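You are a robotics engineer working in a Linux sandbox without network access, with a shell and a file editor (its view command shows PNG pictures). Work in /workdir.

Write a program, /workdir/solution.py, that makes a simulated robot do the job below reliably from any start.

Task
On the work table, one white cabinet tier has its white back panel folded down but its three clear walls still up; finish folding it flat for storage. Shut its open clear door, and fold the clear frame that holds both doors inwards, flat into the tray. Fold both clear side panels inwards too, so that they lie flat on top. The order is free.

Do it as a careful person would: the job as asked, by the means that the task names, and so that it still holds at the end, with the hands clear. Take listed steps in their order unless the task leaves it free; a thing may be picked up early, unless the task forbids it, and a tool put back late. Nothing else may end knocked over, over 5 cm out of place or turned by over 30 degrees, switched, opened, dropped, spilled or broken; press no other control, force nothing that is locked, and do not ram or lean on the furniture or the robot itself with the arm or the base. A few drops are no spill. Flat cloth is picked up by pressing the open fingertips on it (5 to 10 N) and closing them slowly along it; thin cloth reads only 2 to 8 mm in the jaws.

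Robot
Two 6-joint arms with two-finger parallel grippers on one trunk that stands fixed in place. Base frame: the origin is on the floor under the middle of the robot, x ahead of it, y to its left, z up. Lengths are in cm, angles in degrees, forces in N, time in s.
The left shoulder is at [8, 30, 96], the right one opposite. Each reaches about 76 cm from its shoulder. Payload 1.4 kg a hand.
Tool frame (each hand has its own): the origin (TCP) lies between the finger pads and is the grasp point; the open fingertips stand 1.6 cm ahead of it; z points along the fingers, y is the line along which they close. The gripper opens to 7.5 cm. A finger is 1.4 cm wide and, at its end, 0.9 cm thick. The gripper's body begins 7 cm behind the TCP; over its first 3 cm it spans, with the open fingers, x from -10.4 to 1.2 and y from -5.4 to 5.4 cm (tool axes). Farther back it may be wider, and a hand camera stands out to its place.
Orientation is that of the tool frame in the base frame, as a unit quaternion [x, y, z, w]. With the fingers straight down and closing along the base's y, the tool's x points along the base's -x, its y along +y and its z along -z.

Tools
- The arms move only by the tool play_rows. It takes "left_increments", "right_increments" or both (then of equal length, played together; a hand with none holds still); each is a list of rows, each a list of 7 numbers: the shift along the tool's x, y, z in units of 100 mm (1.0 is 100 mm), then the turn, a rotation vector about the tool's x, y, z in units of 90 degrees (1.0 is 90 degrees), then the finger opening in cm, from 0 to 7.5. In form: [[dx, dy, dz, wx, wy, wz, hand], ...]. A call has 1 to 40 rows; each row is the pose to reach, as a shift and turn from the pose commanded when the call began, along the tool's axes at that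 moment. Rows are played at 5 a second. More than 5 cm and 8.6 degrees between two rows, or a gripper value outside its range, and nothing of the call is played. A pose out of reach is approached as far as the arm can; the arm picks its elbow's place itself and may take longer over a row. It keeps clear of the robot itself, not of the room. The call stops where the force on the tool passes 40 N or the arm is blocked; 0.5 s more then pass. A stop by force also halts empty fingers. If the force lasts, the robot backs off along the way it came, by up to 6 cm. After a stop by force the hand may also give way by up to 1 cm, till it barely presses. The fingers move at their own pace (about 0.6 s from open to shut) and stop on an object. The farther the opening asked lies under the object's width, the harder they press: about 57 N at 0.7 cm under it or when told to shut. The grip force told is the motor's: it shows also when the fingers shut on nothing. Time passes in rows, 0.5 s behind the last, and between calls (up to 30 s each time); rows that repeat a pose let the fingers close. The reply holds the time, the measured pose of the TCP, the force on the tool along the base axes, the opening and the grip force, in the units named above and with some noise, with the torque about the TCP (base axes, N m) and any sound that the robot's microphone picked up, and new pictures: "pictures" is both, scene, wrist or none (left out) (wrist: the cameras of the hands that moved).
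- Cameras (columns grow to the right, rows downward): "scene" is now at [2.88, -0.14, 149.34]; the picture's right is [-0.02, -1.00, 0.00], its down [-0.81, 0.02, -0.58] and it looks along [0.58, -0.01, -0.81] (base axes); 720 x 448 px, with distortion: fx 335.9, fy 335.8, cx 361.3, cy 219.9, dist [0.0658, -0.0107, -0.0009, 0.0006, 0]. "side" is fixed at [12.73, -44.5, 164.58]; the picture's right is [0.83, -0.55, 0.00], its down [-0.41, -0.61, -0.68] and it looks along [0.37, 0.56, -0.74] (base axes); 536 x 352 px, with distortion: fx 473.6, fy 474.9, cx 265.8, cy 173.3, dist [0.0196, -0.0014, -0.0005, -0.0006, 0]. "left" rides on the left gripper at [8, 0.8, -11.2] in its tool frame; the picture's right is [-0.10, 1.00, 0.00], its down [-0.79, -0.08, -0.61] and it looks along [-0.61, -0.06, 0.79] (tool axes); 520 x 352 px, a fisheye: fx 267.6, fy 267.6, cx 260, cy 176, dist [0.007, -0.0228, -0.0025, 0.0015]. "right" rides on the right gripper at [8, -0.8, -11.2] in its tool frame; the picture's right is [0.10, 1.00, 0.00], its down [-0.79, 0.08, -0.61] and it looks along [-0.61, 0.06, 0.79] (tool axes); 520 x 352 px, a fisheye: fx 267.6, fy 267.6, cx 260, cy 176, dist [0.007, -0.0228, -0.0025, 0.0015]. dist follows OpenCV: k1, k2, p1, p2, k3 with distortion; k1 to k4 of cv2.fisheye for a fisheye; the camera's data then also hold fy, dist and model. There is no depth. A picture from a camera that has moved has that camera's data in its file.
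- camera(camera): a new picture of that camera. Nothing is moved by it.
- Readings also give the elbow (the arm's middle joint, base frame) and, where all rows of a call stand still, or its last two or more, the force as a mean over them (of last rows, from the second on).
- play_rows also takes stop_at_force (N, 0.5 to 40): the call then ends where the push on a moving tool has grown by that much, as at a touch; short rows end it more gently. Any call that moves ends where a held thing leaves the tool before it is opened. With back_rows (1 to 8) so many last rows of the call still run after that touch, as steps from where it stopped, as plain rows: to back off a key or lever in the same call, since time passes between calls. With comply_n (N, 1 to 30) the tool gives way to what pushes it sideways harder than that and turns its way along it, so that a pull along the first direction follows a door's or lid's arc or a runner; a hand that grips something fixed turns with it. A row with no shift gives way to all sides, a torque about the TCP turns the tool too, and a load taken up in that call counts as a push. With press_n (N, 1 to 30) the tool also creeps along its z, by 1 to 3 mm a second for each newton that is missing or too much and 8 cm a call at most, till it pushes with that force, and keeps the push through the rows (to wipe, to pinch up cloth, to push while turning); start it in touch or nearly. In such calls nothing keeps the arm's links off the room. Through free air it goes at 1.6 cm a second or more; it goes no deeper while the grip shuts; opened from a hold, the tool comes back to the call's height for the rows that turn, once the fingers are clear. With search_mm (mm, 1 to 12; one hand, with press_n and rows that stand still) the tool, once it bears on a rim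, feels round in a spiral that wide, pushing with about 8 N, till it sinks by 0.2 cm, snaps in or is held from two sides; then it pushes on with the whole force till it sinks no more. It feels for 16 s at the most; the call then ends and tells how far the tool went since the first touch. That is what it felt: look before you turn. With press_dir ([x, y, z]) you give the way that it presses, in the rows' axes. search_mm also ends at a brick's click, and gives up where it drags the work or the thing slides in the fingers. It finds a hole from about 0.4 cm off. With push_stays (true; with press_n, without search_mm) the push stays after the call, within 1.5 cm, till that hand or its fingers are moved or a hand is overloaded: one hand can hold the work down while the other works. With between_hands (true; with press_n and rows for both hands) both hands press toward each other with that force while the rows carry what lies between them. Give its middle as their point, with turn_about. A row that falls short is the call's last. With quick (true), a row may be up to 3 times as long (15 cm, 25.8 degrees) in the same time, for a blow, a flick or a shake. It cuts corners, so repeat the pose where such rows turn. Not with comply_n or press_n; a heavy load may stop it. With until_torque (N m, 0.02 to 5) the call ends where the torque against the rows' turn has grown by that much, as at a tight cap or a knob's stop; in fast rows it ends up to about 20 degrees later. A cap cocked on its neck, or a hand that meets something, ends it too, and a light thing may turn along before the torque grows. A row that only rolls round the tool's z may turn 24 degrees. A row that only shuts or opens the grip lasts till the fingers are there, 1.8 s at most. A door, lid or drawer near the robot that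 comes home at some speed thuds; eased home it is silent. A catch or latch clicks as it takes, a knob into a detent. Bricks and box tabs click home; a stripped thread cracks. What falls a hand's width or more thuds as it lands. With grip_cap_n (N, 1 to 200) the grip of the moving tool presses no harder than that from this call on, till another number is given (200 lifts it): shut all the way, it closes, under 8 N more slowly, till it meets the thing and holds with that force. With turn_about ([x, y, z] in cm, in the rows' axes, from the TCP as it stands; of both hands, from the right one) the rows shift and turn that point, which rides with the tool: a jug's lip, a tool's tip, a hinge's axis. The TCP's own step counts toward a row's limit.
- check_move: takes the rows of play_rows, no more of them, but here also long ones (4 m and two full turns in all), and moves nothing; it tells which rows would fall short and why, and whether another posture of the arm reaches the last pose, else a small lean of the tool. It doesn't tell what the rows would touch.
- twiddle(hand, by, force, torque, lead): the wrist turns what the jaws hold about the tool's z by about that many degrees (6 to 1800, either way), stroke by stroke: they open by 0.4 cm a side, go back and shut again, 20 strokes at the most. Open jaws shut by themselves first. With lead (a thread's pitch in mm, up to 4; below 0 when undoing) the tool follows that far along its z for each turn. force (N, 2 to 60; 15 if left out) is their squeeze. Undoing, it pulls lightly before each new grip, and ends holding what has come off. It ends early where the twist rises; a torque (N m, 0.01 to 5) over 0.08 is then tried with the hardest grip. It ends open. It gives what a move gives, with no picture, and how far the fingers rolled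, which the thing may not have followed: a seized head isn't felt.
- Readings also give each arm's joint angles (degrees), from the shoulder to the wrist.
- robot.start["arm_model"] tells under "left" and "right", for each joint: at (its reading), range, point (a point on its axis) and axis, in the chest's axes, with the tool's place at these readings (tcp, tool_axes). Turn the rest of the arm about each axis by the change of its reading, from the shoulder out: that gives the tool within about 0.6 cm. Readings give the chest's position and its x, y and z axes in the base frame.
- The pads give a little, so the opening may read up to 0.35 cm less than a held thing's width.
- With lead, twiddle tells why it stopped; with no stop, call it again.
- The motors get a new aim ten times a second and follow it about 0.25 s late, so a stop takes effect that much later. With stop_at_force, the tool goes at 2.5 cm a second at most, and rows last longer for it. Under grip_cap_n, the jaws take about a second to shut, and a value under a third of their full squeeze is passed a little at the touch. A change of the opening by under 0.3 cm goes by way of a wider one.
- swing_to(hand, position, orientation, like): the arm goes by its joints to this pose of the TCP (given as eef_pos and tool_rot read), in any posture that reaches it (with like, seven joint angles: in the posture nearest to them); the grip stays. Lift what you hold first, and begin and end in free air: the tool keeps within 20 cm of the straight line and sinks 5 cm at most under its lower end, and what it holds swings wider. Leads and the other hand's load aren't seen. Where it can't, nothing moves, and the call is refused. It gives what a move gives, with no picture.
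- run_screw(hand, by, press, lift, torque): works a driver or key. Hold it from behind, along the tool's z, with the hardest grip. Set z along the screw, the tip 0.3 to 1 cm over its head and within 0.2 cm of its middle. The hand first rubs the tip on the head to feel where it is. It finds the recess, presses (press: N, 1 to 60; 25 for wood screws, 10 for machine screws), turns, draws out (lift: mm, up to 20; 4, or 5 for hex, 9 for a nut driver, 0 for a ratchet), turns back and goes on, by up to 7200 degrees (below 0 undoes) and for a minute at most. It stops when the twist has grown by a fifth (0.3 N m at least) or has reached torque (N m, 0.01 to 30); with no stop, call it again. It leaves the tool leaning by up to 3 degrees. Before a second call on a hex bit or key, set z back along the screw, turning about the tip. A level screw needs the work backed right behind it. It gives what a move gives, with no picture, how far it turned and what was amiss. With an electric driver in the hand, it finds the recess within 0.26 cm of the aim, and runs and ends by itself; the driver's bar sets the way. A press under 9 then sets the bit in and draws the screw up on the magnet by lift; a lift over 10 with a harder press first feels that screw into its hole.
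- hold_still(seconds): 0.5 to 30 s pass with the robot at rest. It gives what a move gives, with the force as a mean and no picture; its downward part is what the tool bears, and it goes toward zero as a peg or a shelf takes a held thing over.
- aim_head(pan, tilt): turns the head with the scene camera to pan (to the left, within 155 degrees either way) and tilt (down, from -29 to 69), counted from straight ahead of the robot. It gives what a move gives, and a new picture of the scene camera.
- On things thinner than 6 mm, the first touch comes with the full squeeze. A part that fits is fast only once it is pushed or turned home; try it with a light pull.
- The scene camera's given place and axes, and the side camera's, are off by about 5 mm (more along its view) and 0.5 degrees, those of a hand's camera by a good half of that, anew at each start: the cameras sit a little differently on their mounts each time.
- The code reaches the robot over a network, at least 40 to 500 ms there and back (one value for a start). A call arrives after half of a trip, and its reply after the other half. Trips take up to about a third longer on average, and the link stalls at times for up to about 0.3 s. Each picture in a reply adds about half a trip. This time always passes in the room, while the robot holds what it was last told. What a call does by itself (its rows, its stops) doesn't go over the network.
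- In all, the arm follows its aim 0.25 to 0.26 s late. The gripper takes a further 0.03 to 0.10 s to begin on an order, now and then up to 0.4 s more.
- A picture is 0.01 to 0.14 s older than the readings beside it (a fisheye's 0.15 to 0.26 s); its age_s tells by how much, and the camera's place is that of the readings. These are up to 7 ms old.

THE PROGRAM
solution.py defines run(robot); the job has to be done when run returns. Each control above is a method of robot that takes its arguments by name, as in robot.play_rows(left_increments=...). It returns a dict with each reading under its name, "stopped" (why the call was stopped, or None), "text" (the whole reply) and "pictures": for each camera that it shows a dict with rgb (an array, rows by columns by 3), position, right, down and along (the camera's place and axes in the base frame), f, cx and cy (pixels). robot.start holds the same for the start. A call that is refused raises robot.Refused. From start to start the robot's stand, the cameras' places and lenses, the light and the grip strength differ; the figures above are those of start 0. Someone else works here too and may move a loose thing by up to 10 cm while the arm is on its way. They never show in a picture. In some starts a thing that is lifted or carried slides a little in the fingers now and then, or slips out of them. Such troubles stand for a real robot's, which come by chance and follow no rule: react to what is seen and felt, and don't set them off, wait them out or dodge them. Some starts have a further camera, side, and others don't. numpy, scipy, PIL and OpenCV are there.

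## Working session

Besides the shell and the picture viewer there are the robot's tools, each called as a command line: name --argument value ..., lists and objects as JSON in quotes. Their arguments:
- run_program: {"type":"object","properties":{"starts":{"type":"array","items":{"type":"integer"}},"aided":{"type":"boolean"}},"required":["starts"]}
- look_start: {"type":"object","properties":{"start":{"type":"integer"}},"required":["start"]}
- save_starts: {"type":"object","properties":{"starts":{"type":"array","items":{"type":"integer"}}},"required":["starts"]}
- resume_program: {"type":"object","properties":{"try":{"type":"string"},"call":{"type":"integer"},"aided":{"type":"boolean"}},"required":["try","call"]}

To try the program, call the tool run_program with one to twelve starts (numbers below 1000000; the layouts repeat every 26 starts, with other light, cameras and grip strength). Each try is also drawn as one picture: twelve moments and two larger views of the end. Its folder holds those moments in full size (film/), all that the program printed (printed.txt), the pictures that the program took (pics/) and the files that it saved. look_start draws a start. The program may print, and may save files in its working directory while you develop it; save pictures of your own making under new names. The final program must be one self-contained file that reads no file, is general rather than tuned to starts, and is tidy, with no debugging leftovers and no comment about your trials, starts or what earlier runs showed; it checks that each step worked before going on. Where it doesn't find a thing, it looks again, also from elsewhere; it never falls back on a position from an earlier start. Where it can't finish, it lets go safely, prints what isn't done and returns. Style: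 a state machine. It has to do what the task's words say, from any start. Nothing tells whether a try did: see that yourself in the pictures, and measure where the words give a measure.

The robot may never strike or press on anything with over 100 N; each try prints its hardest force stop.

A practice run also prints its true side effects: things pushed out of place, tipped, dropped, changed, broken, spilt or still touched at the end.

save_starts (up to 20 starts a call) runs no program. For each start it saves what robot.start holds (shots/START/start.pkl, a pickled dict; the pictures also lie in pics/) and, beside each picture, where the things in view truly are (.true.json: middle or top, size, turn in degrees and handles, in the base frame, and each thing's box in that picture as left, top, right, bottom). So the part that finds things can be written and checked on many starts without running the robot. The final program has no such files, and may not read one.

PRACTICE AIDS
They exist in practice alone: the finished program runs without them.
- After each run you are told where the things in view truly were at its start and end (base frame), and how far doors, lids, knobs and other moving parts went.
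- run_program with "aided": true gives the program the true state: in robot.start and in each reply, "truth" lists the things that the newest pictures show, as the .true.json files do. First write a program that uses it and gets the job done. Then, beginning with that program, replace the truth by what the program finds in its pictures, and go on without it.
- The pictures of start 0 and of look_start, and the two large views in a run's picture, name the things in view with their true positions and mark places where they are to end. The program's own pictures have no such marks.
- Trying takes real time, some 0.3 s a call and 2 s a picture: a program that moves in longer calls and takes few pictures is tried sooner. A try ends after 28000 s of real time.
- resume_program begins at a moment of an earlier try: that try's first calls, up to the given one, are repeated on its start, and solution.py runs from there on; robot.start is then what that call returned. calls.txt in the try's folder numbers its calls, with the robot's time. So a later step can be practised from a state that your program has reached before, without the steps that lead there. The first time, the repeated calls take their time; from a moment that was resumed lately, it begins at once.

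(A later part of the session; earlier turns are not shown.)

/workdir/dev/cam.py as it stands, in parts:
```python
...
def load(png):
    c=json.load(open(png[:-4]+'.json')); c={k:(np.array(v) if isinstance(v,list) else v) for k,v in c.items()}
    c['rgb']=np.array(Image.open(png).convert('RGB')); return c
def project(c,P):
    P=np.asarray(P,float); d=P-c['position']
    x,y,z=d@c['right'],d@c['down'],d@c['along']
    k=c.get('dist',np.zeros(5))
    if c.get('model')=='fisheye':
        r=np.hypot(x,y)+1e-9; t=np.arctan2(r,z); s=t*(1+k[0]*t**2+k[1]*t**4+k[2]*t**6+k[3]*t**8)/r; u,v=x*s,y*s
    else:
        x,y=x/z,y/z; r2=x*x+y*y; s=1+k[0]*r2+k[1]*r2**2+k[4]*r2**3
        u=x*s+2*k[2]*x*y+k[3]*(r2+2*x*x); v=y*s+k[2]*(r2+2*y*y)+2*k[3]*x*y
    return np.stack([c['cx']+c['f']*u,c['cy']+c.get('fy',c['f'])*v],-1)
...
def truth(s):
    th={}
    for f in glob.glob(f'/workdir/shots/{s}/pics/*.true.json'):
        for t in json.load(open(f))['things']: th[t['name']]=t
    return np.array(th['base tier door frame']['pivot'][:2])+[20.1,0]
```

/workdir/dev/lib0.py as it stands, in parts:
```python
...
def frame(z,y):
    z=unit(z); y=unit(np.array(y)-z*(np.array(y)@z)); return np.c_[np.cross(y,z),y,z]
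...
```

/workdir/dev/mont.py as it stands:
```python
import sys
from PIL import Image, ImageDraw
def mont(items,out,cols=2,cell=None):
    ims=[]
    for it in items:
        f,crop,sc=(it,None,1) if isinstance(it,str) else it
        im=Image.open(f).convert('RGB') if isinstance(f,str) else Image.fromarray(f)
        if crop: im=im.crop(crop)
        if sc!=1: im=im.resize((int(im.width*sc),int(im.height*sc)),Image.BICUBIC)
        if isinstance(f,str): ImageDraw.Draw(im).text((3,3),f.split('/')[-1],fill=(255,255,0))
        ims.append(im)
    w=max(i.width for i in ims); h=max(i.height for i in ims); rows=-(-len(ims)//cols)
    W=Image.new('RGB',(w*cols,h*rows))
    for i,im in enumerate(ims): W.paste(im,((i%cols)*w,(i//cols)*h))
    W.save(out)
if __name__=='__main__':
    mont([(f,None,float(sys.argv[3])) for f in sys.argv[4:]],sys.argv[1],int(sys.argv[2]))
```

View /workdir/v/a.png

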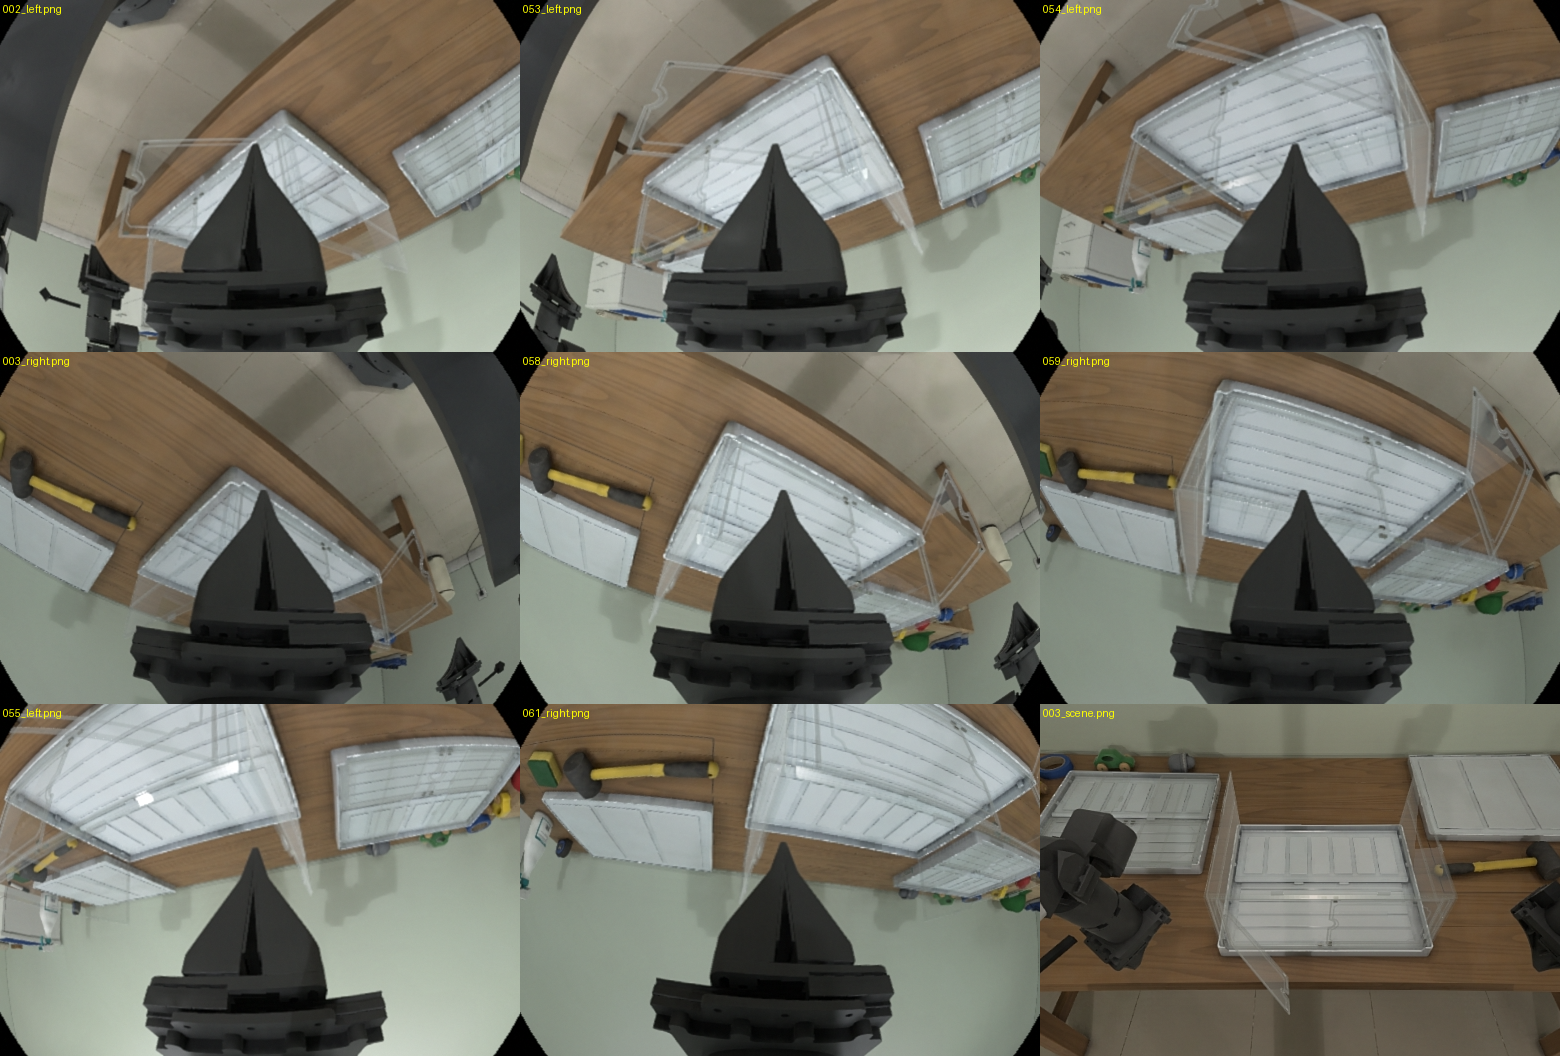

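```bash
cd /workdir/dev; cat > vis.py <<'E'
import cv2
import numpy as np
from scipy.optimize import least_squares
from scipy.spatial.transform import Rotation

TABLE_Z = 75.0
RIM_Z = 78.8
TRAY_HALF = np.array([21.0, 24.3])


def turn(axis, degrees):
    return Rotation.from_euler(axis, degrees, degrees=True).as_matrix()


class Tray:
    def __init__(self, x, y, yaw):
        self.pose = np.array([x, y, yaw], float)
        self.origin = np.array([x, y, 0.0])
        self.axes = turn("z", yaw)

    def to_base(self, points):
        return np.asarray(points, float) @ self.axes.T + self.origin

    def from_base(self, points):
        return (np.asarray(points, float) - self.origin) @ self.axes


class View:
    def __init__(self, picture, on_hand):
        self.picture = picture
        self.on_hand = on_hand
        self.spread = np.array([3.0] * 3 + [0.6] * 3 if on_hand else [0.35] * 3 + [0.4] * 3)
        self.error = np.zeros(6)
        self.place = np.asarray(picture["position"], float)
        self.axes = Rotation.from_matrix(
            np.column_stack([picture[k] for k in ("right", "down", "along")])).as_matrix()
        rgb = cv2.GaussianBlur(np.asarray(picture["rgb"], np.float32), (0, 0), 0.7)
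        red, blue = rgb[..., 0], rgb[..., 2]
        self.light = rgb.mean(axis=2)
        self.brown = (red - blue) / (3 * self.light + 20)
        self.white = blue - 0.6 * red

    def project(self, points, error=None):
        error = self.error if error is None else error
        axes = Rotation.from_rotvec(error[:3], degrees=True).as_matrix() @ self.axes
        x, y, z = np.moveaxis((points - self.place - error[3:]) @ axes, -1, 0)
        lens = self.picture
        k = np.append(lens.get("dist", []), np.zeros(5))
        if lens.get("model") == "fisheye":
            radius = np.hypot(x, y) + 1e-9
            t = np.arctan2(radius, z)
            scale = t * np.polyval([k[3], k[2], k[1], k[0], 1], t * t) / radius
            u, v = x * scale, y * scale
        else:
            x, y = x / np.maximum(z, 1e-3), y / np.maximum(z, 1e-3)
            r2 = np.minimum(x * x + y * y, 3.0)
            scale = np.polyval([k[4], k[1], k[0], 1], r2)
            u = x * scale + 2 * k[2] * x * y + k[3] * (r2 + 2 * x * x)
            v = y * scale + 2 * k[3] * x * y + k[2] * (r2 + 2 * y * y)
        return np.stack([lens["cx"] + lens["f"] * u, lens["cy"] + lens.get("fy", lens["f"]) * v], -1)

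    @staticmethod
    def read(channel, pixels):
        grid = np.asarray(pixels, np.float32).reshape(-1, pixels.shape[-2], 2)
        values = cv2.remap(channel, grid, None, cv2.INTER_LINEAR, borderValue=np.nan)
        return values.reshape(pixels.shape[:-1])

    def edge_pixels(self, points, along, outward):
        pixels = self.project(points)
        tangent = self.project(points + 0.2 * along) - pixels
        normal = tangent[:, ::-1] * [1, -1]
        normal /= np.linalg.norm(normal, axis=1, keepdims=True) + 1e-9
        side = np.sum((self.project(points + 0.2 * outward) - pixels) * normal, axis=1)
        return pixels, normal * np.where(side < 0, -1, 1)[:, None]

    def profiles(self, channel, pixels, normal, offsets):
        return self.read(channel, pixels[:, None] + normal[:, None] * np.asarray(offsets)[:, None])


def tray_outline(tray, view):
    eye = tray.from_base(view.place)
    points, along, outward = [], [], []
    for axis in (0, 1):
        for sign in (-1, 1):
            out, run = sign * np.eye(3)[axis], np.eye(3)[1 - axis]
            height = TABLE_Z if eye @ out > TRAY_HALF[axis] else RIM_Z
            for s in np.linspace(-1, 1, 40) * (TRAY_HALF[1 - axis] - 2):
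                points.append(out * TRAY_HALF[axis] + run * s + [0, 0, height])
                along.append(run)
                outward.append(out)
    return np.array(points), np.array(along) @ tray.axes.T, np.array(outward) @ tray.axes.T


def rim_step(view, inner, outer):
    step = view.read(view.brown, outer) - view.read(view.brown, inner)
    bright = view.read(view.light, inner) > 0.8 * view.read(view.light, outer)
    neutral = view.read(view.brown, inner) < 0.09
    return np.nan_to_num(np.clip(step / 0.1, 0, 1)) * (bright & neutral)


def tray_candidates(view):
    xs, ys = np.arange(10, 125, 0.5), np.arange(-90, 90, 0.5)
    grid = np.stack(np.broadcast_arrays(xs[:, None], ys[None, :], 77.0), -1)
    brown = np.nan_to_num(view.read(view.brown, view.project(grid)))
    light = np.nan_to_num(view.read(view.light, view.project(grid)))
    pale = ((brown < 0.075) & (light > 0.5 * np.percentile(light, 97))).astype(np.float32)
    wood = np.clip((brown - 0.04) / 0.06, 0, 1).astype(np.float32)
    dx, dy = np.meshgrid(*[np.arange(-40, 40.1, 0.5)] * 2, indexing="ij")
    best, best_yaw = np.zeros(pale.shape), np.zeros(pale.shape)
    for yaw in range(-36, 37, 3):
        local = np.stack([dx, dy], -1) @ turn("z", yaw)[:2, :2]
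        beyond = np.abs(local) - TRAY_HALF - [1.5, 0.6]
        rim = beyond.max(axis=-1)
        inside = (rim < -0.5).astype(np.float32)
        ring = ((rim > 0.5) & (rim < 2.5)).astype(np.float32)
        score = cv2.filter2D(pale, -1, inside / inside.sum()) ** 2 * cv2.filter2D(wood, -1, ring / ring.sum())
        best_yaw[score > best] = yaw
        best = np.maximum(best, score)
    found = []
    while best.max() > 0.3 and len(found) < 4:
        i, j = np.unravel_index(best.argmax(), best.shape)
        found.append((Tray(xs[i] - 0.5, ys[j], best_yaw[i, j]), best.max()))
        best[np.hypot(xs[:, None] - xs[i], ys[None, :] - ys[j]) < 35] = 0
    return found


def align_hand_view(tray, view):
    points, along, outward = tray_outline(tray, view)
    pixels, normal = view.edge_pixels(tray.to_base(points), along, outward)
    centre = np.array([view.picture["cx"], view.picture["cy"]])
    slopes = np.stack([view.project(tray.to_base(points), e) - pixels for e in np.eye(6)[:3]])
    steps = np.arange(-9, 9.1, 1.0)
    turns = np.stack(np.meshgrid(steps, steps, steps), -1).reshape(-1, 3)
    moved = pixels + np.tensordot(turns, slopes, 1)
    score = rim_step(view, moved - 5 * normal, moved + 5 * normal).mean(axis=1)
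    view.error = np.append(turns[np.argmax(score - 0.0004 * (turns ** 2).sum(axis=1))], np.zeros(3))


def find_rim(tray, view, reach):
    points, along, outward = tray_outline(tray, view)
    pixels, normal = view.edge_pixels(tray.to_base(points), along, outward)
    offsets = np.arange(-reach, reach + 0.1, 0.25)
    spots = pixels[:, None] + normal[:, None] * offsets[:, None]
    gap = normal[:, None]
    fall = np.nan_to_num(view.read(view.white, spots - 0.75 * gap) - view.read(view.white, spots + 0.75 * gap))
    valid = rim_step(view, spots - 2.5 * gap, spots + 2.5 * gap)
    pick = np.argmax(fall * np.minimum(valid, 0.6), axis=1)
    rows = np.arange(len(pick))
    good = (valid[rows, pick] > 0.35) & (fall[rows, pick] > 4) & (pick > 0) & (pick < len(offsets) - 1)
    return points[good], spots[rows, pick][good], normal[good]


def fit_tray(tray, views, fixed=False):
    for reach in (10, 6, 3):
        rims = [find_rim(tray, view, reach) for view in views]
        start = tray.pose
        def misfit(x):
            trial, parts = Tray(*x[:3]), [(x[:3] - start) * (1e3 if fixed else 0.01)]
            for view, error, (points, spots, normal) in zip(views, x[3:].reshape(-1, 6), rims):
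                off = np.sum((view.project(trial.to_base(points), error) - spots) * normal, axis=1)
                parts += [np.sign(off) * np.sqrt(np.log1p((off / (0.2 * reach)) ** 2)) * 0.6, error / view.spread]
            return np.concatenate(parts)
        x = least_squares(misfit, np.concatenate([tray.pose] + [v.error for v in views]), max_nfev=30).x
        tray = Tray(*x[:3])
        for view, error in zip(views, x[3:].reshape(-1, 6)):
            view.error = error
    for view, (points, spots, normal) in zip(views, rims):
        off = np.sum((view.project(tray.to_base(points)) - spots) * normal, axis=1)
        view.support = np.sum(np.abs(off) < 1.2) / 160
        view.off = (points, off)
    return tray
E
cat > t1.py <<'E'
from vis import *
import cam,time,glob
np.set_printoptions(precision=2,suppress=True,linewidth=170)
E=[];E0=[]
for s in range(40):
    v=View(cam.load(f'../shots/{s}/pics/000_scene.png'),False); C=cam.truth(s)
    t0=time.time(); c=tray_candidates(v); t1=time.time()
    t=min(c,key=lambda a:abs(a[0].pose[1]))[0]
    f=fit_tray(t,[v]); E.append(f.pose-[*C,0])
    if s<14: print(s,[(a.pose.round().tolist(),round(b,2)) for a,b in c],f.pose-[*C,0],round(v.support,2),round(t1-t0,2),round(time.time()-t1,2))
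E=np.array(E); print(E.mean(0),E.std(0),np.abs(E).max(0))
for run,C in (('005_start1',(65.5,-5)),('003_start2',(65.5,0)),('004_start0',(70.5,0))):
    for side in ('left','right'):
        for f in sorted(glob.glob(f'../runs/{run}/pics/*_{side}.png'))[:5]:
            v=View(cam.load(f),True); t=Tray(*C,0); align_hand_view(t,v); e0=v.error[:3].copy(); fit_tray(t,[v],True)
            Rr=Rotation.from_rotvec(v.error[:3],degrees=True).as_matrix()
            lever=v.axes@np.array([0,-0.53,13.75]) 
            print(run,f[-13:],e0,v.error,'sup',round(v.support,2),'rms',round(np.median(np.abs(v.off[1]))*1.48,2),'tcp',v.error[3:]+Rr@lever-lever)
E
python3 t1.py
```

```text
0 [([72.0, 0.0, 0.0], np.float64(0.86)), ([110.0, -56.0, 0.0], np.float64(0.53)), ([98.0, 56.0, -3.0], np.float64(0.38))] [-0.08  0.42  0.15] 0.92 0.79 0.12
1 [([68.0, -6.0, 0.0], np.float64(0.68)), ([106.0, -64.0, 0.0], np.float64(0.64))] [ 0.2  -0.54  0.07] 0.89 0.74 0.12
2 [([67.0, 0.0, 0.0], np.float64(0.63)), ([96.0, 46.0, -33.0], np.float64(0.32))] [0.4  0.38 0.63] 0.94 0.75 0.11
3 [([68.0, -0.0, 0.0], np.float64(0.69)), ([106.0, -57.0, 0.0], np.float64(0.5)), ([93.0, 54.0, 0.0], np.float64(0.46))] [ 0.11 -0.34 -0.33] 0.91 0.84 0.12
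4 [([66.0, -4.0, -3.0], np.float64(0.66)), ([102.0, -62.0, 0.0], np.float64(0.56)), ([92.0, 52.0, 0.0], np.float64(0.47))] [ 1.1  -0.49 -0.52] 0.79 0.79 0.4
5 [([66.0, 2.0, 0.0], np.float64(0.74)), ([103.0, -54.0, 0.0], np.float64(0.69)), ([93.0, 60.0, 0.0], np.float64(0.43))] [0.76 1.03 0.02] 0.85 0.71 0.15
6 [([70.0, 0.0, 0.0], np.float64(0.74)), ([108.0, -56.0, 0.0], np.float64(0.54)), ([97.0, 58.0, 0.0], np.float64(0.48))] [0.57 0.01 0.  ] 0.91 0.69 0.11
7 [([64.0, -4.0, -3.0], np.float64(0.76)), ([102.0, -60.0, 0.0], np.float64(0.68)), ([89.0, 52.0, 0.0], np.float64(0.59))] [0.55 0.37 0.17] 0.83 0.78 0.1
8 [([65.0, -0.0, 0.0], np.float64(0.85)), ([102.0, -58.0, -3.0], np.float64(0.69)), ([92.0, 57.0, 0.0], np.float64(0.56))] [-0.53 -0.61 -0.42] 0.91 0.82 0.12
9 [([71.0, 0.0, 0.0], np.float64(0.62)), ([110.0, -57.0, 0.0], np.float64(0.4)), ([98.0, 52.0, -6.0], np.float64(0.31))] [-0.72  0.02 -0.1 ] 0.91 0.79 0.09
10 [([66.0, 1.0, 0.0], np.float64(0.66)), ([104.0, -61.0, 0.0], np.float64(0.57)), ([94.0, 54.0, 0.0], np.float64(0.37))] [0.19 6.29 0.15] 0.59 0.72 0.13
11 [([64.0, -6.0, -3.0], np.float64(0.55)), ([100.0, -57.0, 0.0], np.float64(0.49)), ([90.0, 50.0, -3.0], np.float64(0.35))] [-0.82 -6.57 -0.65] 0.53 0.87 0.15
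12 [([65.0, -1.0, 3.0], np.float64(0.57)), ([103.0, -62.0, 0.0], np.float64(0.44)), ([90.0, 44.0, 0.0], np.float64(0.3))] [0.79 5.66 0.23] 0.55 0.68 0.14
13 [([65.0, -0.0, 0.0], np.float64(0.57)), ([102.0, -58.0, 0.0], np.float64(0.41)), ([91.0, 52.0, -3.0], np.float64(0.34))] [-0.52 -0.29  0.09] 0.93 0.87 0.12
[ 0.61 -0.04 -0.62] [0.96 2.48 3.65] [ 2.65  6.62 23.33]
005_start1 /000_left.png [ 1. -1. -3.] [ 1.88 -1.75 -3.14 -0.36  0.37 -0.22] sup 0.61 rms 0.12 tcp [-0.06  0.29  0.  ]
005_start1 /002_left.png [ 2. -2. -1.] [ 1.76 -1.93 -2.66  0.18  2.4   0.47] sup 0.68 rms 0.28 tcp [0.15 2.31 0.52]
005_start1 /053_left.png [ 1. -2. -1.] [ 1.71 -2.79 -2.59  0.11  0.6  -0.24] sup 0.76 rms 0.29 tcp [0.27 0.45 0.03]
005_start1 /054_left.png [ 2. -3. -2.] [ 2.07 -2.91 -2.18 -0.19 -0.13 -0.34] sup 0.67 rms 0.12 tcp [ 0.05 -0.27  0.07]
005_start1 /055_left.png [ 2. -1. -1.] [ 2.69 -2.26 -1.95 -0.11  0.48 -0.03] sup 0.79 rms 0.22 tcp [-0.04  0.26  0.33]
005_start1 000_right.png [-2. -2. -1.] [-1.02 -0.52 -1.4   0.17  0.22  0.05] sup 0.48 rms 0.08 tcp [ 0.29 -0.18  0.11]
005_start1 003_right.png [ 0.  0. -2.] [-0.43  0.46 -1.28 -0.22 -1.84  0.73] sup 0.67 rms 0.23 tcp [-0.13 -2.08  0.61]
005_start1 058_right.png [ 0. -1. -1.] [-0.36 -0.52 -1.52 -0.18 -0.33 -0.04] sup 0.72 rms 0.29 tcp [ 0.04 -0.62  0.01]
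005_start1 059_right.png [ 0. -1. -2.] [-0.38 -0.57 -1.81 -0.18  0.36  0.19] sup 0.73 rms 0.14 tcp [ 0.01 -0.03  0.27]
005_start1 061_right.png [ 1.  0. -1.] [ 0.18  0.03 -1.55 -0.05  0.17  0.31] sup 0.79 rms 0.28 tcp [ 0.02 -0.16  0.31]
003_start2 /000_left.png [-1. -1.  2.] [-1.65  0.5   1.16  0.46  1.61  0.24] sup 0.62 rms 0.18 tcp [0.37 1.45 0.19]
003_start2 /002_left.png [-1.  0.  0.] [-1.17  0.94  0.13  0.67  0.15  0.03] sup 0.76 rms 0.14 tcp [ 0.59  0.06 -0.03]
003_start2 /010_left.png [0. 1. 0.] [-0.52  1.63  0.41  0.89  0.24 -0.27] sup 0.81 rms 0.14 tcp [ 0.77  0.26 -0.53]
003_start2 /020_left.png [-2.  0.  0.] [-1.64  0.44 -0.12 -0.29  1.31  0.35] sup 0.52 rms 0.17 tcp [-0.33  1.15  0.27]
003_start2 000_right.png [ 0. -1.  3.] [ 0.32 -0.71  3.96  0.03 -0.81  0.16] sup 0.46 rms 0.17 tcp [ 0.08 -0.2   0.26]
004_start0 /000_left.png [1. 0. 2.] [-0.04  1.85  1.67  0.16  1.1   0.6 ] sup 0.62 rms 0.23 tcp [-0.19  1.32  0.35]
004_start0 /019_left.png [0. 1. 1.] [-0.02  1.59  2.29 -0.56  0.08  0.28] sup 0.87 rms 0.27 tcp [-0.85  0.4   0.06]
004_start0 /020_left.png [0. 1. 1.] [-0.24  1.99  2.04 -0.5   0.35  0.46] sup 0.7 rms 0.26 tcp [-0.88  0.57  0.19]
004_start0 /030_left.png [0. 0. 1.] [ 0.25  0.84  1.7   0.12 -0.17 -0.13] sup 0.47 rms 0.26 tcp [-0.07  0.11 -0.24]
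004_start0 000_right.png [2. 0. 1.] [ 1.91 -0.43  2.37 -0.22 -2.25  0.07] sup 0.64 rms 0.24 tcp [-0.18 -1.55  0.17]
004_start0 002_right.png [-1. -1.  5.] [-1.48 -1.34  2.01 -0.11  0.03 -0.07] sup 0.41 rms 0.36 tcp [-0.48  0.43 -0.08]
004_start0 003_right.png [-2. -1.  1.] [-1.52 -1.41  2.34 -0.09 -0.   -0.2 ] sup 0.3 rms 0.28 tcp [-0.51  0.45 -0.2 ]
004_start0 004_right.png [-2. -1. -1.] [-1.49 -1.47  1.9  -0.1  -0.   -0.24] sup 0.29 rms 0.37 tcp [-0.46  0.37 -0.23]
004_start0 018_right.png [-1. -1.  3.] [ 0.39 -0.23  3.41 -0.57 -2.25  0.41] sup 0.78 rms 0.27 tcp [-0.6  -1.46  0.47]
```

```bash
cd /workdir/dev; cat > draw.py <<'E'
import numpy as np, cv2
from vis import *
def overlay(v,t,sc=3,crop=None,rim=True,extra=()):
    im=cv2.resize(v.picture['rgb'],None,fx=sc,fy=sc,interpolation=cv2.INTER_CUBIC)
    P=lambda p: tuple(int(round(a)) for a in (p+0.5)*sc-0.5)
    if rim:
        pts,_,_=tray_outline(t,v)
        for p in v.project(t.to_base(pts)): cv2.circle(im,P(p),1,(255,0,0),-1)
        for p in find_rim(t,v,3)[1]: cv2.circle(im,P(p),1,(0,255,0),-1)
    for pts,col in extra:
        for p in v.project(t.to_base(pts)): cv2.circle(im,P(p),1,col,-1)
    if crop: im=im[crop[1]*sc:crop[3]*sc,crop[0]*sc:crop[2]*sc]
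    return im
E
python3 - <<'E'
from draw import *
import cam
from mont import mont
ims=[]
for f,crop in (('005_start1/pics/002_left.png',(130,90,410,270)),('005_start1/pics/003_right.png',(120,100,400,280))):
    v=View(cam.load('../runs/'+f),True); t=Tray(65.5,-5,0); align_hand_view(t,v); fit_tray(t,[v],True); ims.append((overlay(v,t,3,crop),None,1))
for s in (10,11):
    v=View(cam.load(f'../shots/{s}/pics/000_scene.png'),False)
    c=v.project(np.array([[*cam.truth(s),78]]))[0].astype(int)
    a=v.picture['rgb'][c[1]-100:c[1]+80,c[0]-140:c[0]+140]
    b=np.clip(v.brown*600+80,0,255).astype(np.uint8)[c[1]-100:c[1]+80,c[0]-140:c[0]+140]
    print(s,np.percentile(v.brown[c[1]-20:c[1]+20,c[0]-30:c[0]+30],50),v.brown[c[1]-80,c[0]])
    ims.append((np.concatenate([a[:,:140],np.dstack([b]*3)[:,140:]],1),None,3))
mont(ims,'../v/a.png',2)
for s in range(40):
    v=View(cam.load(f'../shots/{s}/pics/000_scene.png'),False); C=cam.truth(s)
    px=v.project(np.array([[[C[0]+dx+i,C[1]+dy+j,z] for i in range(-1,2) for j in range(-1,2)] for dx,dy,z in((10,0,77),(32,0,75),(8,-28,75),(-22.0,-8,76.5))]))
    print(np.median(v.read(v.brown,px),1).round(2),np.median(v.read(v.light,px),1).round(),end=' ' if s%2==0 else '\n')
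E
```

```text
10 -0.010501778 0.17808321
11 -0.048041675 0.14157353
[0.01 0.2  0.1  0.17] [192.  90. 115.  90.] [0.01 0.2  0.09 0.17] [157.  72.  92.  70.]
[-0.01  0.17  0.06  0.14] [211. 103. 130.  96.] [-0.    0.19  0.07  0.01] [200.  93. 132. 154.]
[-0.    0.16  0.08  0.09] [254. 142. 159. 129.] [-0.    0.17  0.08  0.13] [241. 132. 162. 130.]
[-0.    0.18  0.08  0.14] [195.  92. 122.  91.] [0.01 0.19 0.17 0.03] [205.  96.  91. 137.]
[0.02 0.2  0.08 0.05] [178.  82. 112. 103.] [-0.    0.18  0.07  0.11] [188.  88. 123.  82.]
[-0.01  0.17  0.09  0.14] [214. 108. 120.  99.] [-0.05  0.14  0.03 -0.04] [173.  76. 106. 122.]
[-0.03  0.15  0.05  0.07] [174.  82.  99.  76.] [-0.02  0.17  0.05  0.02] [197.  93. 123. 104.]
[0.02 0.22 0.09 0.03] [185.  87. 122. 128.] [-0.03  0.15  0.05  0.01] [198.  93. 128. 113.]
[-0.02  0.17  0.06  0.12] [224. 112. 137. 105.] [-0.03  0.15  0.06  0.12] [216. 106. 125. 102.]
[-0.01  0.17  0.06  0.13] [205. 100. 122.  83.] [-0.01  0.17  0.06  0.14] [190.  93. 128.  98.]
[0.   0.19 0.08 0.04] [195.  92. 117.  98.] [0.02 0.21 0.1  0.07] [206.  95. 125. 101.]
[-0.01  0.17  0.08  0.07] [220. 104. 125.  93.] [0.01 0.19 0.09 0.02] [182.  83. 106. 138.]
[-0.05  0.12  0.02  0.05] [195.  91. 124.  83.] [-0.01  0.16  0.05  0.13] [193.  94. 116.  84.]
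[-0.02  0.16  0.06  0.12] [199.  96. 120.  96.] [0.02 0.19 0.08 0.15] [231. 127. 159. 121.]
[-0.02  0.16  0.06  0.02] [202.  92. 118.  93.] [-0.    0.19  0.08  0.1 ] [143.  66.  94.  61.]
[0.   0.2  0.1  0.16] [218. 109. 129. 107.] [-0.    0.18  0.06  0.08] [247. 133. 162. 114.]
[0.01 0.2  0.08 0.12] [205. 100. 124.  92.] [-0.    0.19  0.07  0.14] [212. 113. 144.  97.]
[-0.07  0.12  0.01  0.09] [186.  88. 113.  84.] [-0.02  0.16  0.06  0.12] [201.  94. 114.  92.]
[0.01 0.19 0.16 0.02] [174.  81.  79. 100.] [0.01 0.2  0.09 0.13] [212. 103. 127.  96.]
[-0.    0.19  0.08  0.1 ] [215. 114. 139. 100.] [-0.02  0.16  0.06  0.12] [189.  90. 109.  82.]
```

View /workdir/v/a.png

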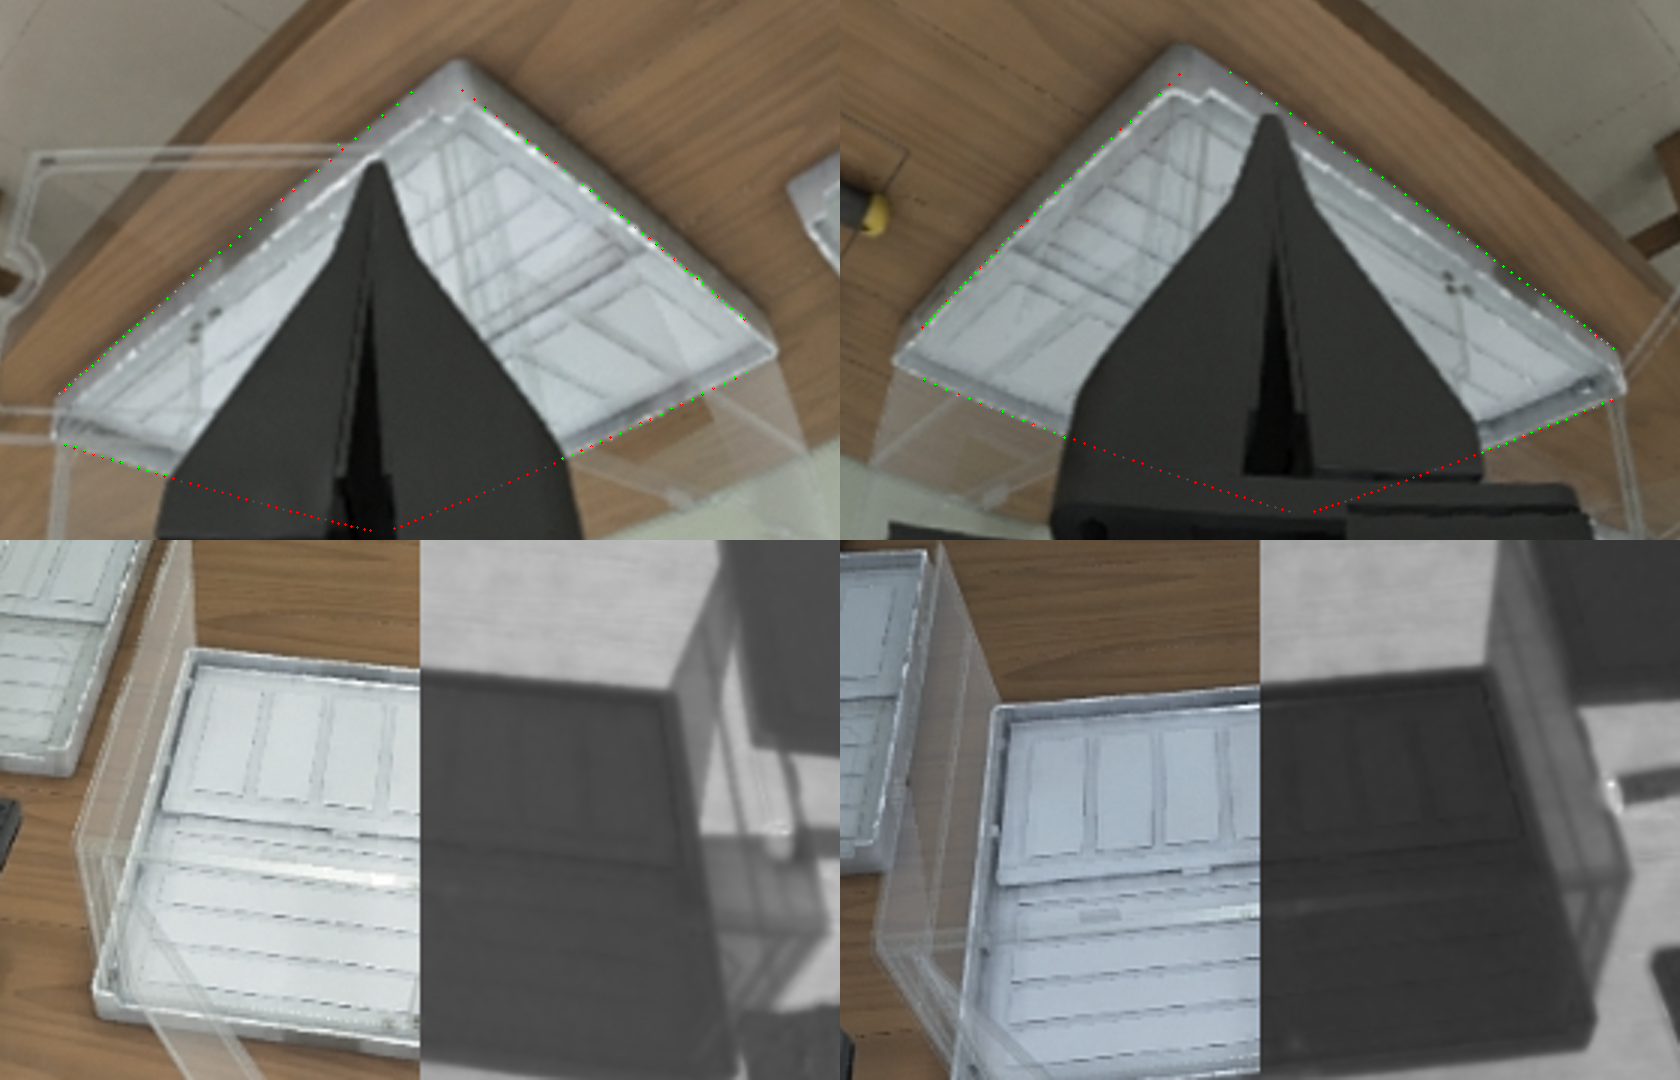

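```bash
cd /workdir/dev; cat > vis.py <<'E'
from dataclasses import dataclass

import cv2
import numpy as np
from scipy.optimize import least_squares
from scipy.spatial.transform import Rotation

# The tier, in cm. Its frame: origin on the floor under the tray's middle, x from the doors to
# the back, y to the left.
TABLE_Z = 75.0
RIM_Z = 78.8
TRAY_HALF = np.array([21.0, 24.3])
FRAME_HINGE = np.array([-20.1, 0.0, 76.8])
FRAME_HALF, FRAME_HEIGHT = 23.0, 19.9
DOOR_HINGE_Y, DOOR_WIDTH, DOOR_SPAN = 21.3, 20.9, (2.2, 18.4)
SIDE_HINGE_Y, SIDE_HINGE_Z = 23.5, 77.9
SIDE_HALF, SIDE_HEIGHT = 20.0, 18.8
FOLDED_FRAME_TOP_Z = 77.1

LEFT, RIGHT = 1, -1
NAME = {LEFT: "left", RIGHT: "right"}
X, Y, Z = np.eye(3)


def turn(axes, degrees):
    return Rotation.from_euler(axes, degrees, degrees=True).as_matrix()


def swing(start, toward, degrees):
    """The unit vector `start`, turned toward the unit vector square to it."""
    return np.cos(np.radians(degrees)) * start + np.sin(np.radians(degrees)) * toward


class Tray:
    """Where the tier stands: x, y and yaw in the base frame."""

    def __init__(self, x, y, yaw):
        self.pose = np.array([x, y, yaw], float)
        self.origin = np.array([x, y, 0.0])
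        self.axes = turn("z", yaw)

    def to_base(self, points):
        return np.asarray(points, float) @ self.axes.T + self.origin

    def gap_to(self, other):
        """How far the corners of two placings lie apart, at the most."""
        corners = np.array([[1, 1, 0], [1, -1, 0], [-1, 1, 0], [-1, -1, 0]]) * [*TRAY_HALF, 0]
        return np.linalg.norm(self.to_base(corners) - other.to_base(corners), axis=1).max()


@dataclass
class Panel:
    """A hinged rectangle in the tier's frame; `span` runs along the hinge from `hinge`."""
    hinge: np.ndarray
    axis: np.ndarray
    span: tuple
    radial: np.ndarray
    width: float

    def point(self, along, radius):
        return self.hinge + along * self.axis + radius * self.radial

    def edges(self):
        """The three free edges, each as its two ends and its outward direction."""
        low, high = self.span
        return [(self.point(low, 1), self.point(low, self.width), -self.axis),
                (self.point(high, 1), self.point(high, self.width), self.axis),
                (self.point(low, self.width), self.point(high, self.width), self.radial)]


def frame_panel(angle):
    return Panel(FRAME_HINGE, Y, (-FRAME_HALF, FRAME_HALF), swing(X, Z, angle), FRAME_HEIGHT)


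def door_panel(side, angle, frame_angle=90):
    radial = swing(-side * Y, swing(Z, -X, frame_angle), angle)
    return Panel(FRAME_HINGE + side * DOOR_HINGE_Y * Y, swing(X, Z, frame_angle), DOOR_SPAN,
                 radial, DOOR_WIDTH)


def side_panel(side, angle):
    return Panel(side * SIDE_HINGE_Y * Y + SIDE_HINGE_Z * Z, X, (-SIDE_HALF, SIDE_HALF),
                 swing(-side * Y, Z, angle), SIDE_HEIGHT)


# ---------------------------------------------------------------- seeing

class View:
    """A picture, and the error of its camera's pose: a turn about `pivot`, then a shift."""

    def __init__(self, picture, tcp=None):
        self.picture = picture
        self.place = np.asarray(picture["position"], float)
        self.axes = Rotation.from_matrix(
            np.column_stack([picture[k] for k in ("right", "down", "along")])).as_matrix()
        self.on_hand = tcp is not None
        self.pivot = np.asarray(tcp, float) if self.on_hand else self.place
        self.spread = np.repeat([3.0, 0.4] if self.on_hand else [0.35, 0.4], 3)
        self.error = np.zeros(6)
        self.support = 0.0
        self.rgb = cv2.GaussianBlur(np.asarray(picture["rgb"], np.float32), (0, 0), 0.7)
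        self.balance(self.rgb[::4, ::4].reshape(-1, 3), 92)

    def balance(self, colours, percentile):
        """Takes the brightest of these colours for white, and derives the picture's channels."""
        light = colours.mean(axis=1)
        white = np.median(colours[light >= np.percentile(light, percentile)], axis=0)
        rgb = self.rgb / np.maximum(white, 1)
        self.light, self.blue = rgb.mean(axis=2), rgb[..., 2].copy()
        self.brown = (rgb[..., 0] - self.blue) / (3 * self.light + 0.1)
        self.white = self.blue - 0.4 * rgb[..., 0]
        gripper = cv2.blur(np.float32((self.light < 0.36) & (self.brown < 0.07)), (3, 3)) > 0.7
        self.hidden = cv2.dilate(np.float32(gripper), np.ones((5, 5)))

    def project(self, points, error=None):
        error = self.error if error is None else error
        twist = Rotation.from_rotvec(error[:3], degrees=True).as_matrix()
        place = self.pivot + twist @ (self.place - self.pivot) + error[3:]
        x, y, z = np.moveaxis((points - place) @ (twist @ self.axes), -1, 0)
        lens = self.picture
        k = np.append(lens.get("dist", []), np.zeros(5))
        if lens.get("model") == "fisheye":
            radius = np.hypot(x, y) + 1e-9
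            t = np.arctan2(radius, z)
            scale = t * np.polyval([k[3], k[2], k[1], k[0], 1], np.minimum(t * t, 2.5)) / radius
            u, v = x * scale, y * scale
        else:
            x, y = x / np.maximum(z, 1e-3), y / np.maximum(z, 1e-3)
            r2 = np.minimum(x * x + y * y, 3.0)
            scale = np.polyval([k[4], k[1], k[0], 1], r2)
            u = x * scale + 2 * k[2] * x * y + k[3] * (r2 + 2 * x * x)
            v = y * scale + 2 * k[3] * x * y + k[2] * (r2 + 2 * y * y)
        return np.stack([lens["cx"] + lens["f"] * u, lens["cy"] + lens.get("fy", lens["f"]) * v], -1)

    @staticmethod
    def read(channel, pixels):
        """A channel's values at these pixels; NaN outside the picture."""
        grid = np.asarray(pixels, np.float32).reshape(-1, pixels.shape[-2], 2)
        values = cv2.remap(channel, grid, None, cv2.INTER_LINEAR, borderValue=np.nan)
        return values.reshape(pixels.shape[:-1])

    def trace(self, tray, edges, spacing):
        """Points along edges of the tier, with their pixels and outward normals in the picture."""
        points, along, outward = [], [], []
        for start, end, out in edges:
            length = np.linalg.norm(end - start)
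            count = int(length / spacing)
            points.append(np.linspace(start, end, count + 2)[1:-1])
            along.append(np.tile((end - start) / length, (count, 1)))
            outward.append(np.tile(out, (count, 1)))
        points, along, outward = map(np.concatenate, (points, along, outward))
        pixels, ahead, beyond = self.project(
            tray.to_base([points, points + 0.2 * along, points + 0.2 * outward]))
        normal = (ahead - pixels)[:, ::-1] * [1, -1]
        normal /= np.linalg.norm(normal, axis=1, keepdims=True) + 1e-9
        normal[np.sum((beyond - pixels) * normal, axis=1) < 0] *= -1
        return points, pixels, normal


def tray_edges():
    """The tray's outline as seen from in front: the foot of its front wall and its other rims."""
    x, y = TRAY_HALF
    edges = [([-x, 1 - y, TABLE_Z], [-x, y - 1, TABLE_Z], -X - Z), ([x, 1 - y, RIM_Z], [x, y - 1, RIM_Z], X)]
    edges += [([1 - x, s * y, RIM_Z], [x - 1, s * y, RIM_Z], s * Y) for s in (LEFT, RIGHT)]
    return [(np.array(start), np.array(end), out) for start, end, out in edges]


def rim_likeness(view, inner, outer):
    """0 to 1: white at the inner pixels, and darker or browner at the outer ones."""
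    fall = view.read(view.white, inner) - view.read(view.white, outer)
    neutral = view.read(view.brown, inner) < 0.07
    in_sight = view.read(view.hidden, inner) + view.read(view.hidden, outer) < 0.5
    return np.nan_to_num(np.clip(fall / 0.25, 0, 1)) * (neutral & in_sight)


def tray_candidates(view):
    """Rough placings of all white rectangles of the tray's size on the table, best first."""
    xs, ys = np.arange(10, 125, 0.5), np.arange(-90, 90, 0.5)
    pixels = view.project(np.stack(np.broadcast_arrays(xs[:, None], ys[None, :], 77.0), -1))
    brown, light = (np.nan_to_num(view.read(c, pixels)) for c in (view.brown, view.light))
    pale = np.float32((brown < 0.04) & (light > 0.55))
    wood = np.float32(np.clip((brown - 0.03) / 0.04, 0, 1))
    offsets = np.stack(np.meshgrid(*[np.arange(-40, 40.1, 0.5)] * 2, indexing="ij"), -1)
    best, best_yaw = np.zeros(pale.shape), np.zeros(pale.shape)
    for yaw in range(-36, 37, 3):
        beyond = (np.abs(offsets @ turn("z", yaw)[:2, :2]) - TRAY_HALF - [1.5, 0.6]).max(axis=-1)
        inside, ring = np.float32(beyond < 0), np.float32((beyond > 0) & (beyond < 2))
        score = (cv2.filter2D(pale, -1, inside / inside.sum()) ** 3
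                 * cv2.filter2D(wood, -1, ring / ring.sum()))
        best_yaw[score > best] = yaw
        best = np.maximum(best, score)
    found = []
    while best.max() > 0.2 and len(found) < 4:
        i, j = np.unravel_index(best.argmax(), best.shape)
        found.append(Tray(xs[i] - 0.5, ys[j], best_yaw[i, j]))
        best[np.hypot(xs[:, None] - xs[i], ys[None, :] - ys[j]) < 35] = 0
    return found


def align_hand_view(tray, view):
    """Finds the turn of a hand's camera that lays the tray's outline on the picture, roughly."""
    floor = np.stack(np.meshgrid(np.linspace(-16, 16, 15), np.linspace(-19, 19, 15), [77.0]), -1)
    pixels = view.project(tray.to_base(floor.reshape(-1, 3)))
    colours = np.column_stack([view.read(channel, pixels) for channel in cv2.split(view.rgb)])
    colours = colours[np.isfinite(colours[:, 0])]
    if len(colours) > 20:
        view.balance(colours, 60)
    points, pixels, normal = view.trace(tray, tray_edges(), 1.5)
    slopes = np.stack([view.project(tray.to_base(points), e) - pixels for e in np.eye(6)[:3]])
    turns = np.stack(np.meshgrid(*[np.arange(-9, 9.1, 1.0)] * 3), -1).reshape(-1, 3)
    moved = pixels + np.tensordot(turns, slopes, 1)
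    score = sum(rim_likeness(view, moved - gap * normal, moved + gap * normal) for gap in (3, 7))
    view.error = np.append(turns[np.argmax(score.mean(axis=1) - 0.0008 * (turns ** 2).sum(axis=1))], [0, 0, 0])


def find_rim(tray, view, reach):
    """Points of the tray's outline, where they show within `reach` pixels, and their normals."""
    points, pixels, normal = view.trace(tray, tray_edges(), 1.0)
    offsets = np.arange(-reach, reach + 0.1, 0.25)
    out = normal[:, None]
    spots = pixels[:, None] + out * offsets[:, None]
    fall = np.nan_to_num(view.read(view.white, spots - 0.75 * out) - view.read(view.white, spots + 0.75 * out))
    likeness = rim_likeness(view, spots - 2 * out, spots + 2 * out)
    pick = np.argmax(fall * (likeness > 0.3), axis=1)
    rows = np.arange(len(pick))
    good = (likeness[rows, pick] > 0.3) & (pick > 0) & (pick < len(offsets) - 1)
    return points[good], spots[rows, pick][good], normal[good]


def rim_misfit(tray, view, error, rim):
    points, spots, normal = rim
    return np.sum((view.project(tray.to_base(points), error) - spots) * normal, axis=1)


def fit_tray(tray, views):
    """Fits the tray's placing and the cameras' errors together; sets each view's support."""
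    for reach in (8, 5, 3):
        rims = [find_rim(tray, view, reach * (1.0 if view.on_hand else 0.6)) for view in views]

        def misfit(x):
            parts = [0.01 * (x[:3] - tray.pose)]
            for view, error, rim in zip(views, x[3:].reshape(-1, 6), rims):
                off = rim_misfit(Tray(*x[:3]), view, error, rim) / (0.2 * reach)
                parts += [0.6 * np.sign(off) * np.sqrt(np.log1p(off ** 2)), error / view.spread]
            return np.concatenate(parts)

        x = least_squares(misfit, np.concatenate([tray.pose] + [v.error for v in views]), max_nfev=30).x
        tray = Tray(*x[:3])
        for view, error in zip(views, x[3:].reshape(-1, 6)):
            view.error = error
    for view, rim in zip(views, rims):
        view.support = np.sum(np.abs(rim_misfit(tray, view, view.error, rim)) < 1.2) / (4 * TRAY_HALF.sum() - 8)
    return tray


def haze(tray, views, edges):
    """How much paler the pictures are just inside these edges of a clear panel than outside them.

    Only places with a dark enough background tell anything; with too few of them it is NaN.
    """
    values = []
    for view in views:
        _, pixels, normal = view.trace(tray, edges, 0.5)
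        across = pixels[:, None] + normal[:, None] * np.array([-2, -1, 0, 3, 4])[:, None]
        blue = view.read(view.blue, across)
        inner, outer = blue[:, :3].max(axis=1), blue[:, 3:].mean(axis=1)
        telling = (outer < 0.65) & (view.read(view.hidden, across).sum(axis=1) < 0.5)
        values.append((inner - outer)[telling] / (1 - outer[telling]))
    values = np.concatenate(values)
    return np.median(values) if len(values) >= 25 else np.nan
E
cat > t1.py <<'E'
from vis import *
import cam,time,glob
np.set_printoptions(precision=2,suppress=True,linewidth=170)
E=[];S=[]
for s in range(40):
    v=View(cam.load(f'../shots/{s}/pics/000_scene.png')); C=cam.truth(s)
    c=tray_candidates(v)
    t=c[0]
    f=fit_tray(t,[v]); E.append([*(t.pose-[*C,0]),*(f.pose-[*C,0])]); S.append(v.support)
    ds=np.arange(10,120,2); h=np.array([haze(f,[v],door_panel(1,d).edges()) for d in ds]); h2=np.array([haze(f,[v],door_panel(-1,d).edges()) for d in ds])
    fr=np.array([haze(f,[v],frame_panel(a).edges()[2:]) for a in range(80,94)])
    sd=[np.nanmax([haze(f,[v],side_panel(k,a).edges()) for a in range(80,94)]) for k in (1,-1)]
    if s<16: print(s,len(c),'door',ds[np.nanargmax(h)],np.array([np.nanmax(h),np.nanmax(h[np.abs(ds-50)>6]),np.nanmax(h2)]),'frame',80+np.nanargmax(fr),np.nanmax(fr).round(2),'sides',np.array(sd))
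E=np.array(E); print(E.mean(0),E.std(0),np.abs(E).max(0),np.sort(S)[:8])
def tcp(c,side):
    A=np.column_stack([c['right'],c['down'],c['along']]); s=1 if side=='left' else -1
    M=np.array([[-.0996*s,.995,0],[-.787,-.079*s,-.612],[-.609,-.061*s,.791]])
    return c['position']+A@(M@-np.array([8,.8*s,-11.2]))
for run,C in (('005_start1',(65.5,-5)),('003_start2',(65.5,0))):
    for side in ('left','right'):
        for f in sorted(glob.glob(f'../runs/{run}/pics/*_{side}.png'))[:5]:
            c=cam.load(f); v=View(c,tcp(c,side)); t=Tray(*C,0); align_hand_view(t,v); e0=v.error[:3].copy(); g=fit_tray(t,[v])
            print(run,f[-13:],e0,v.error,'sup',round(v.support,2),'tray',g.pose-t.pose)
E
python3 t1.py
```

```text
Traceback (most recent call last):
  File "/workdir/dev/t1.py", line 13, in <module>
    if s<16: print(s,len(c),'door',ds[np.nanargmax(h)],np.array([np.nanmax(h),np.nanmax(h[np.abs(ds-50)>6]),np.nanmax(h2)]),'frame',80+np.nanargmax(fr),np.nanmax(fr).round(2),'sides',np.array(sd))
                                                                                                                                       ~~~~~~~~~~~~^^^^
ValueError: All-NaN slice encountered
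```

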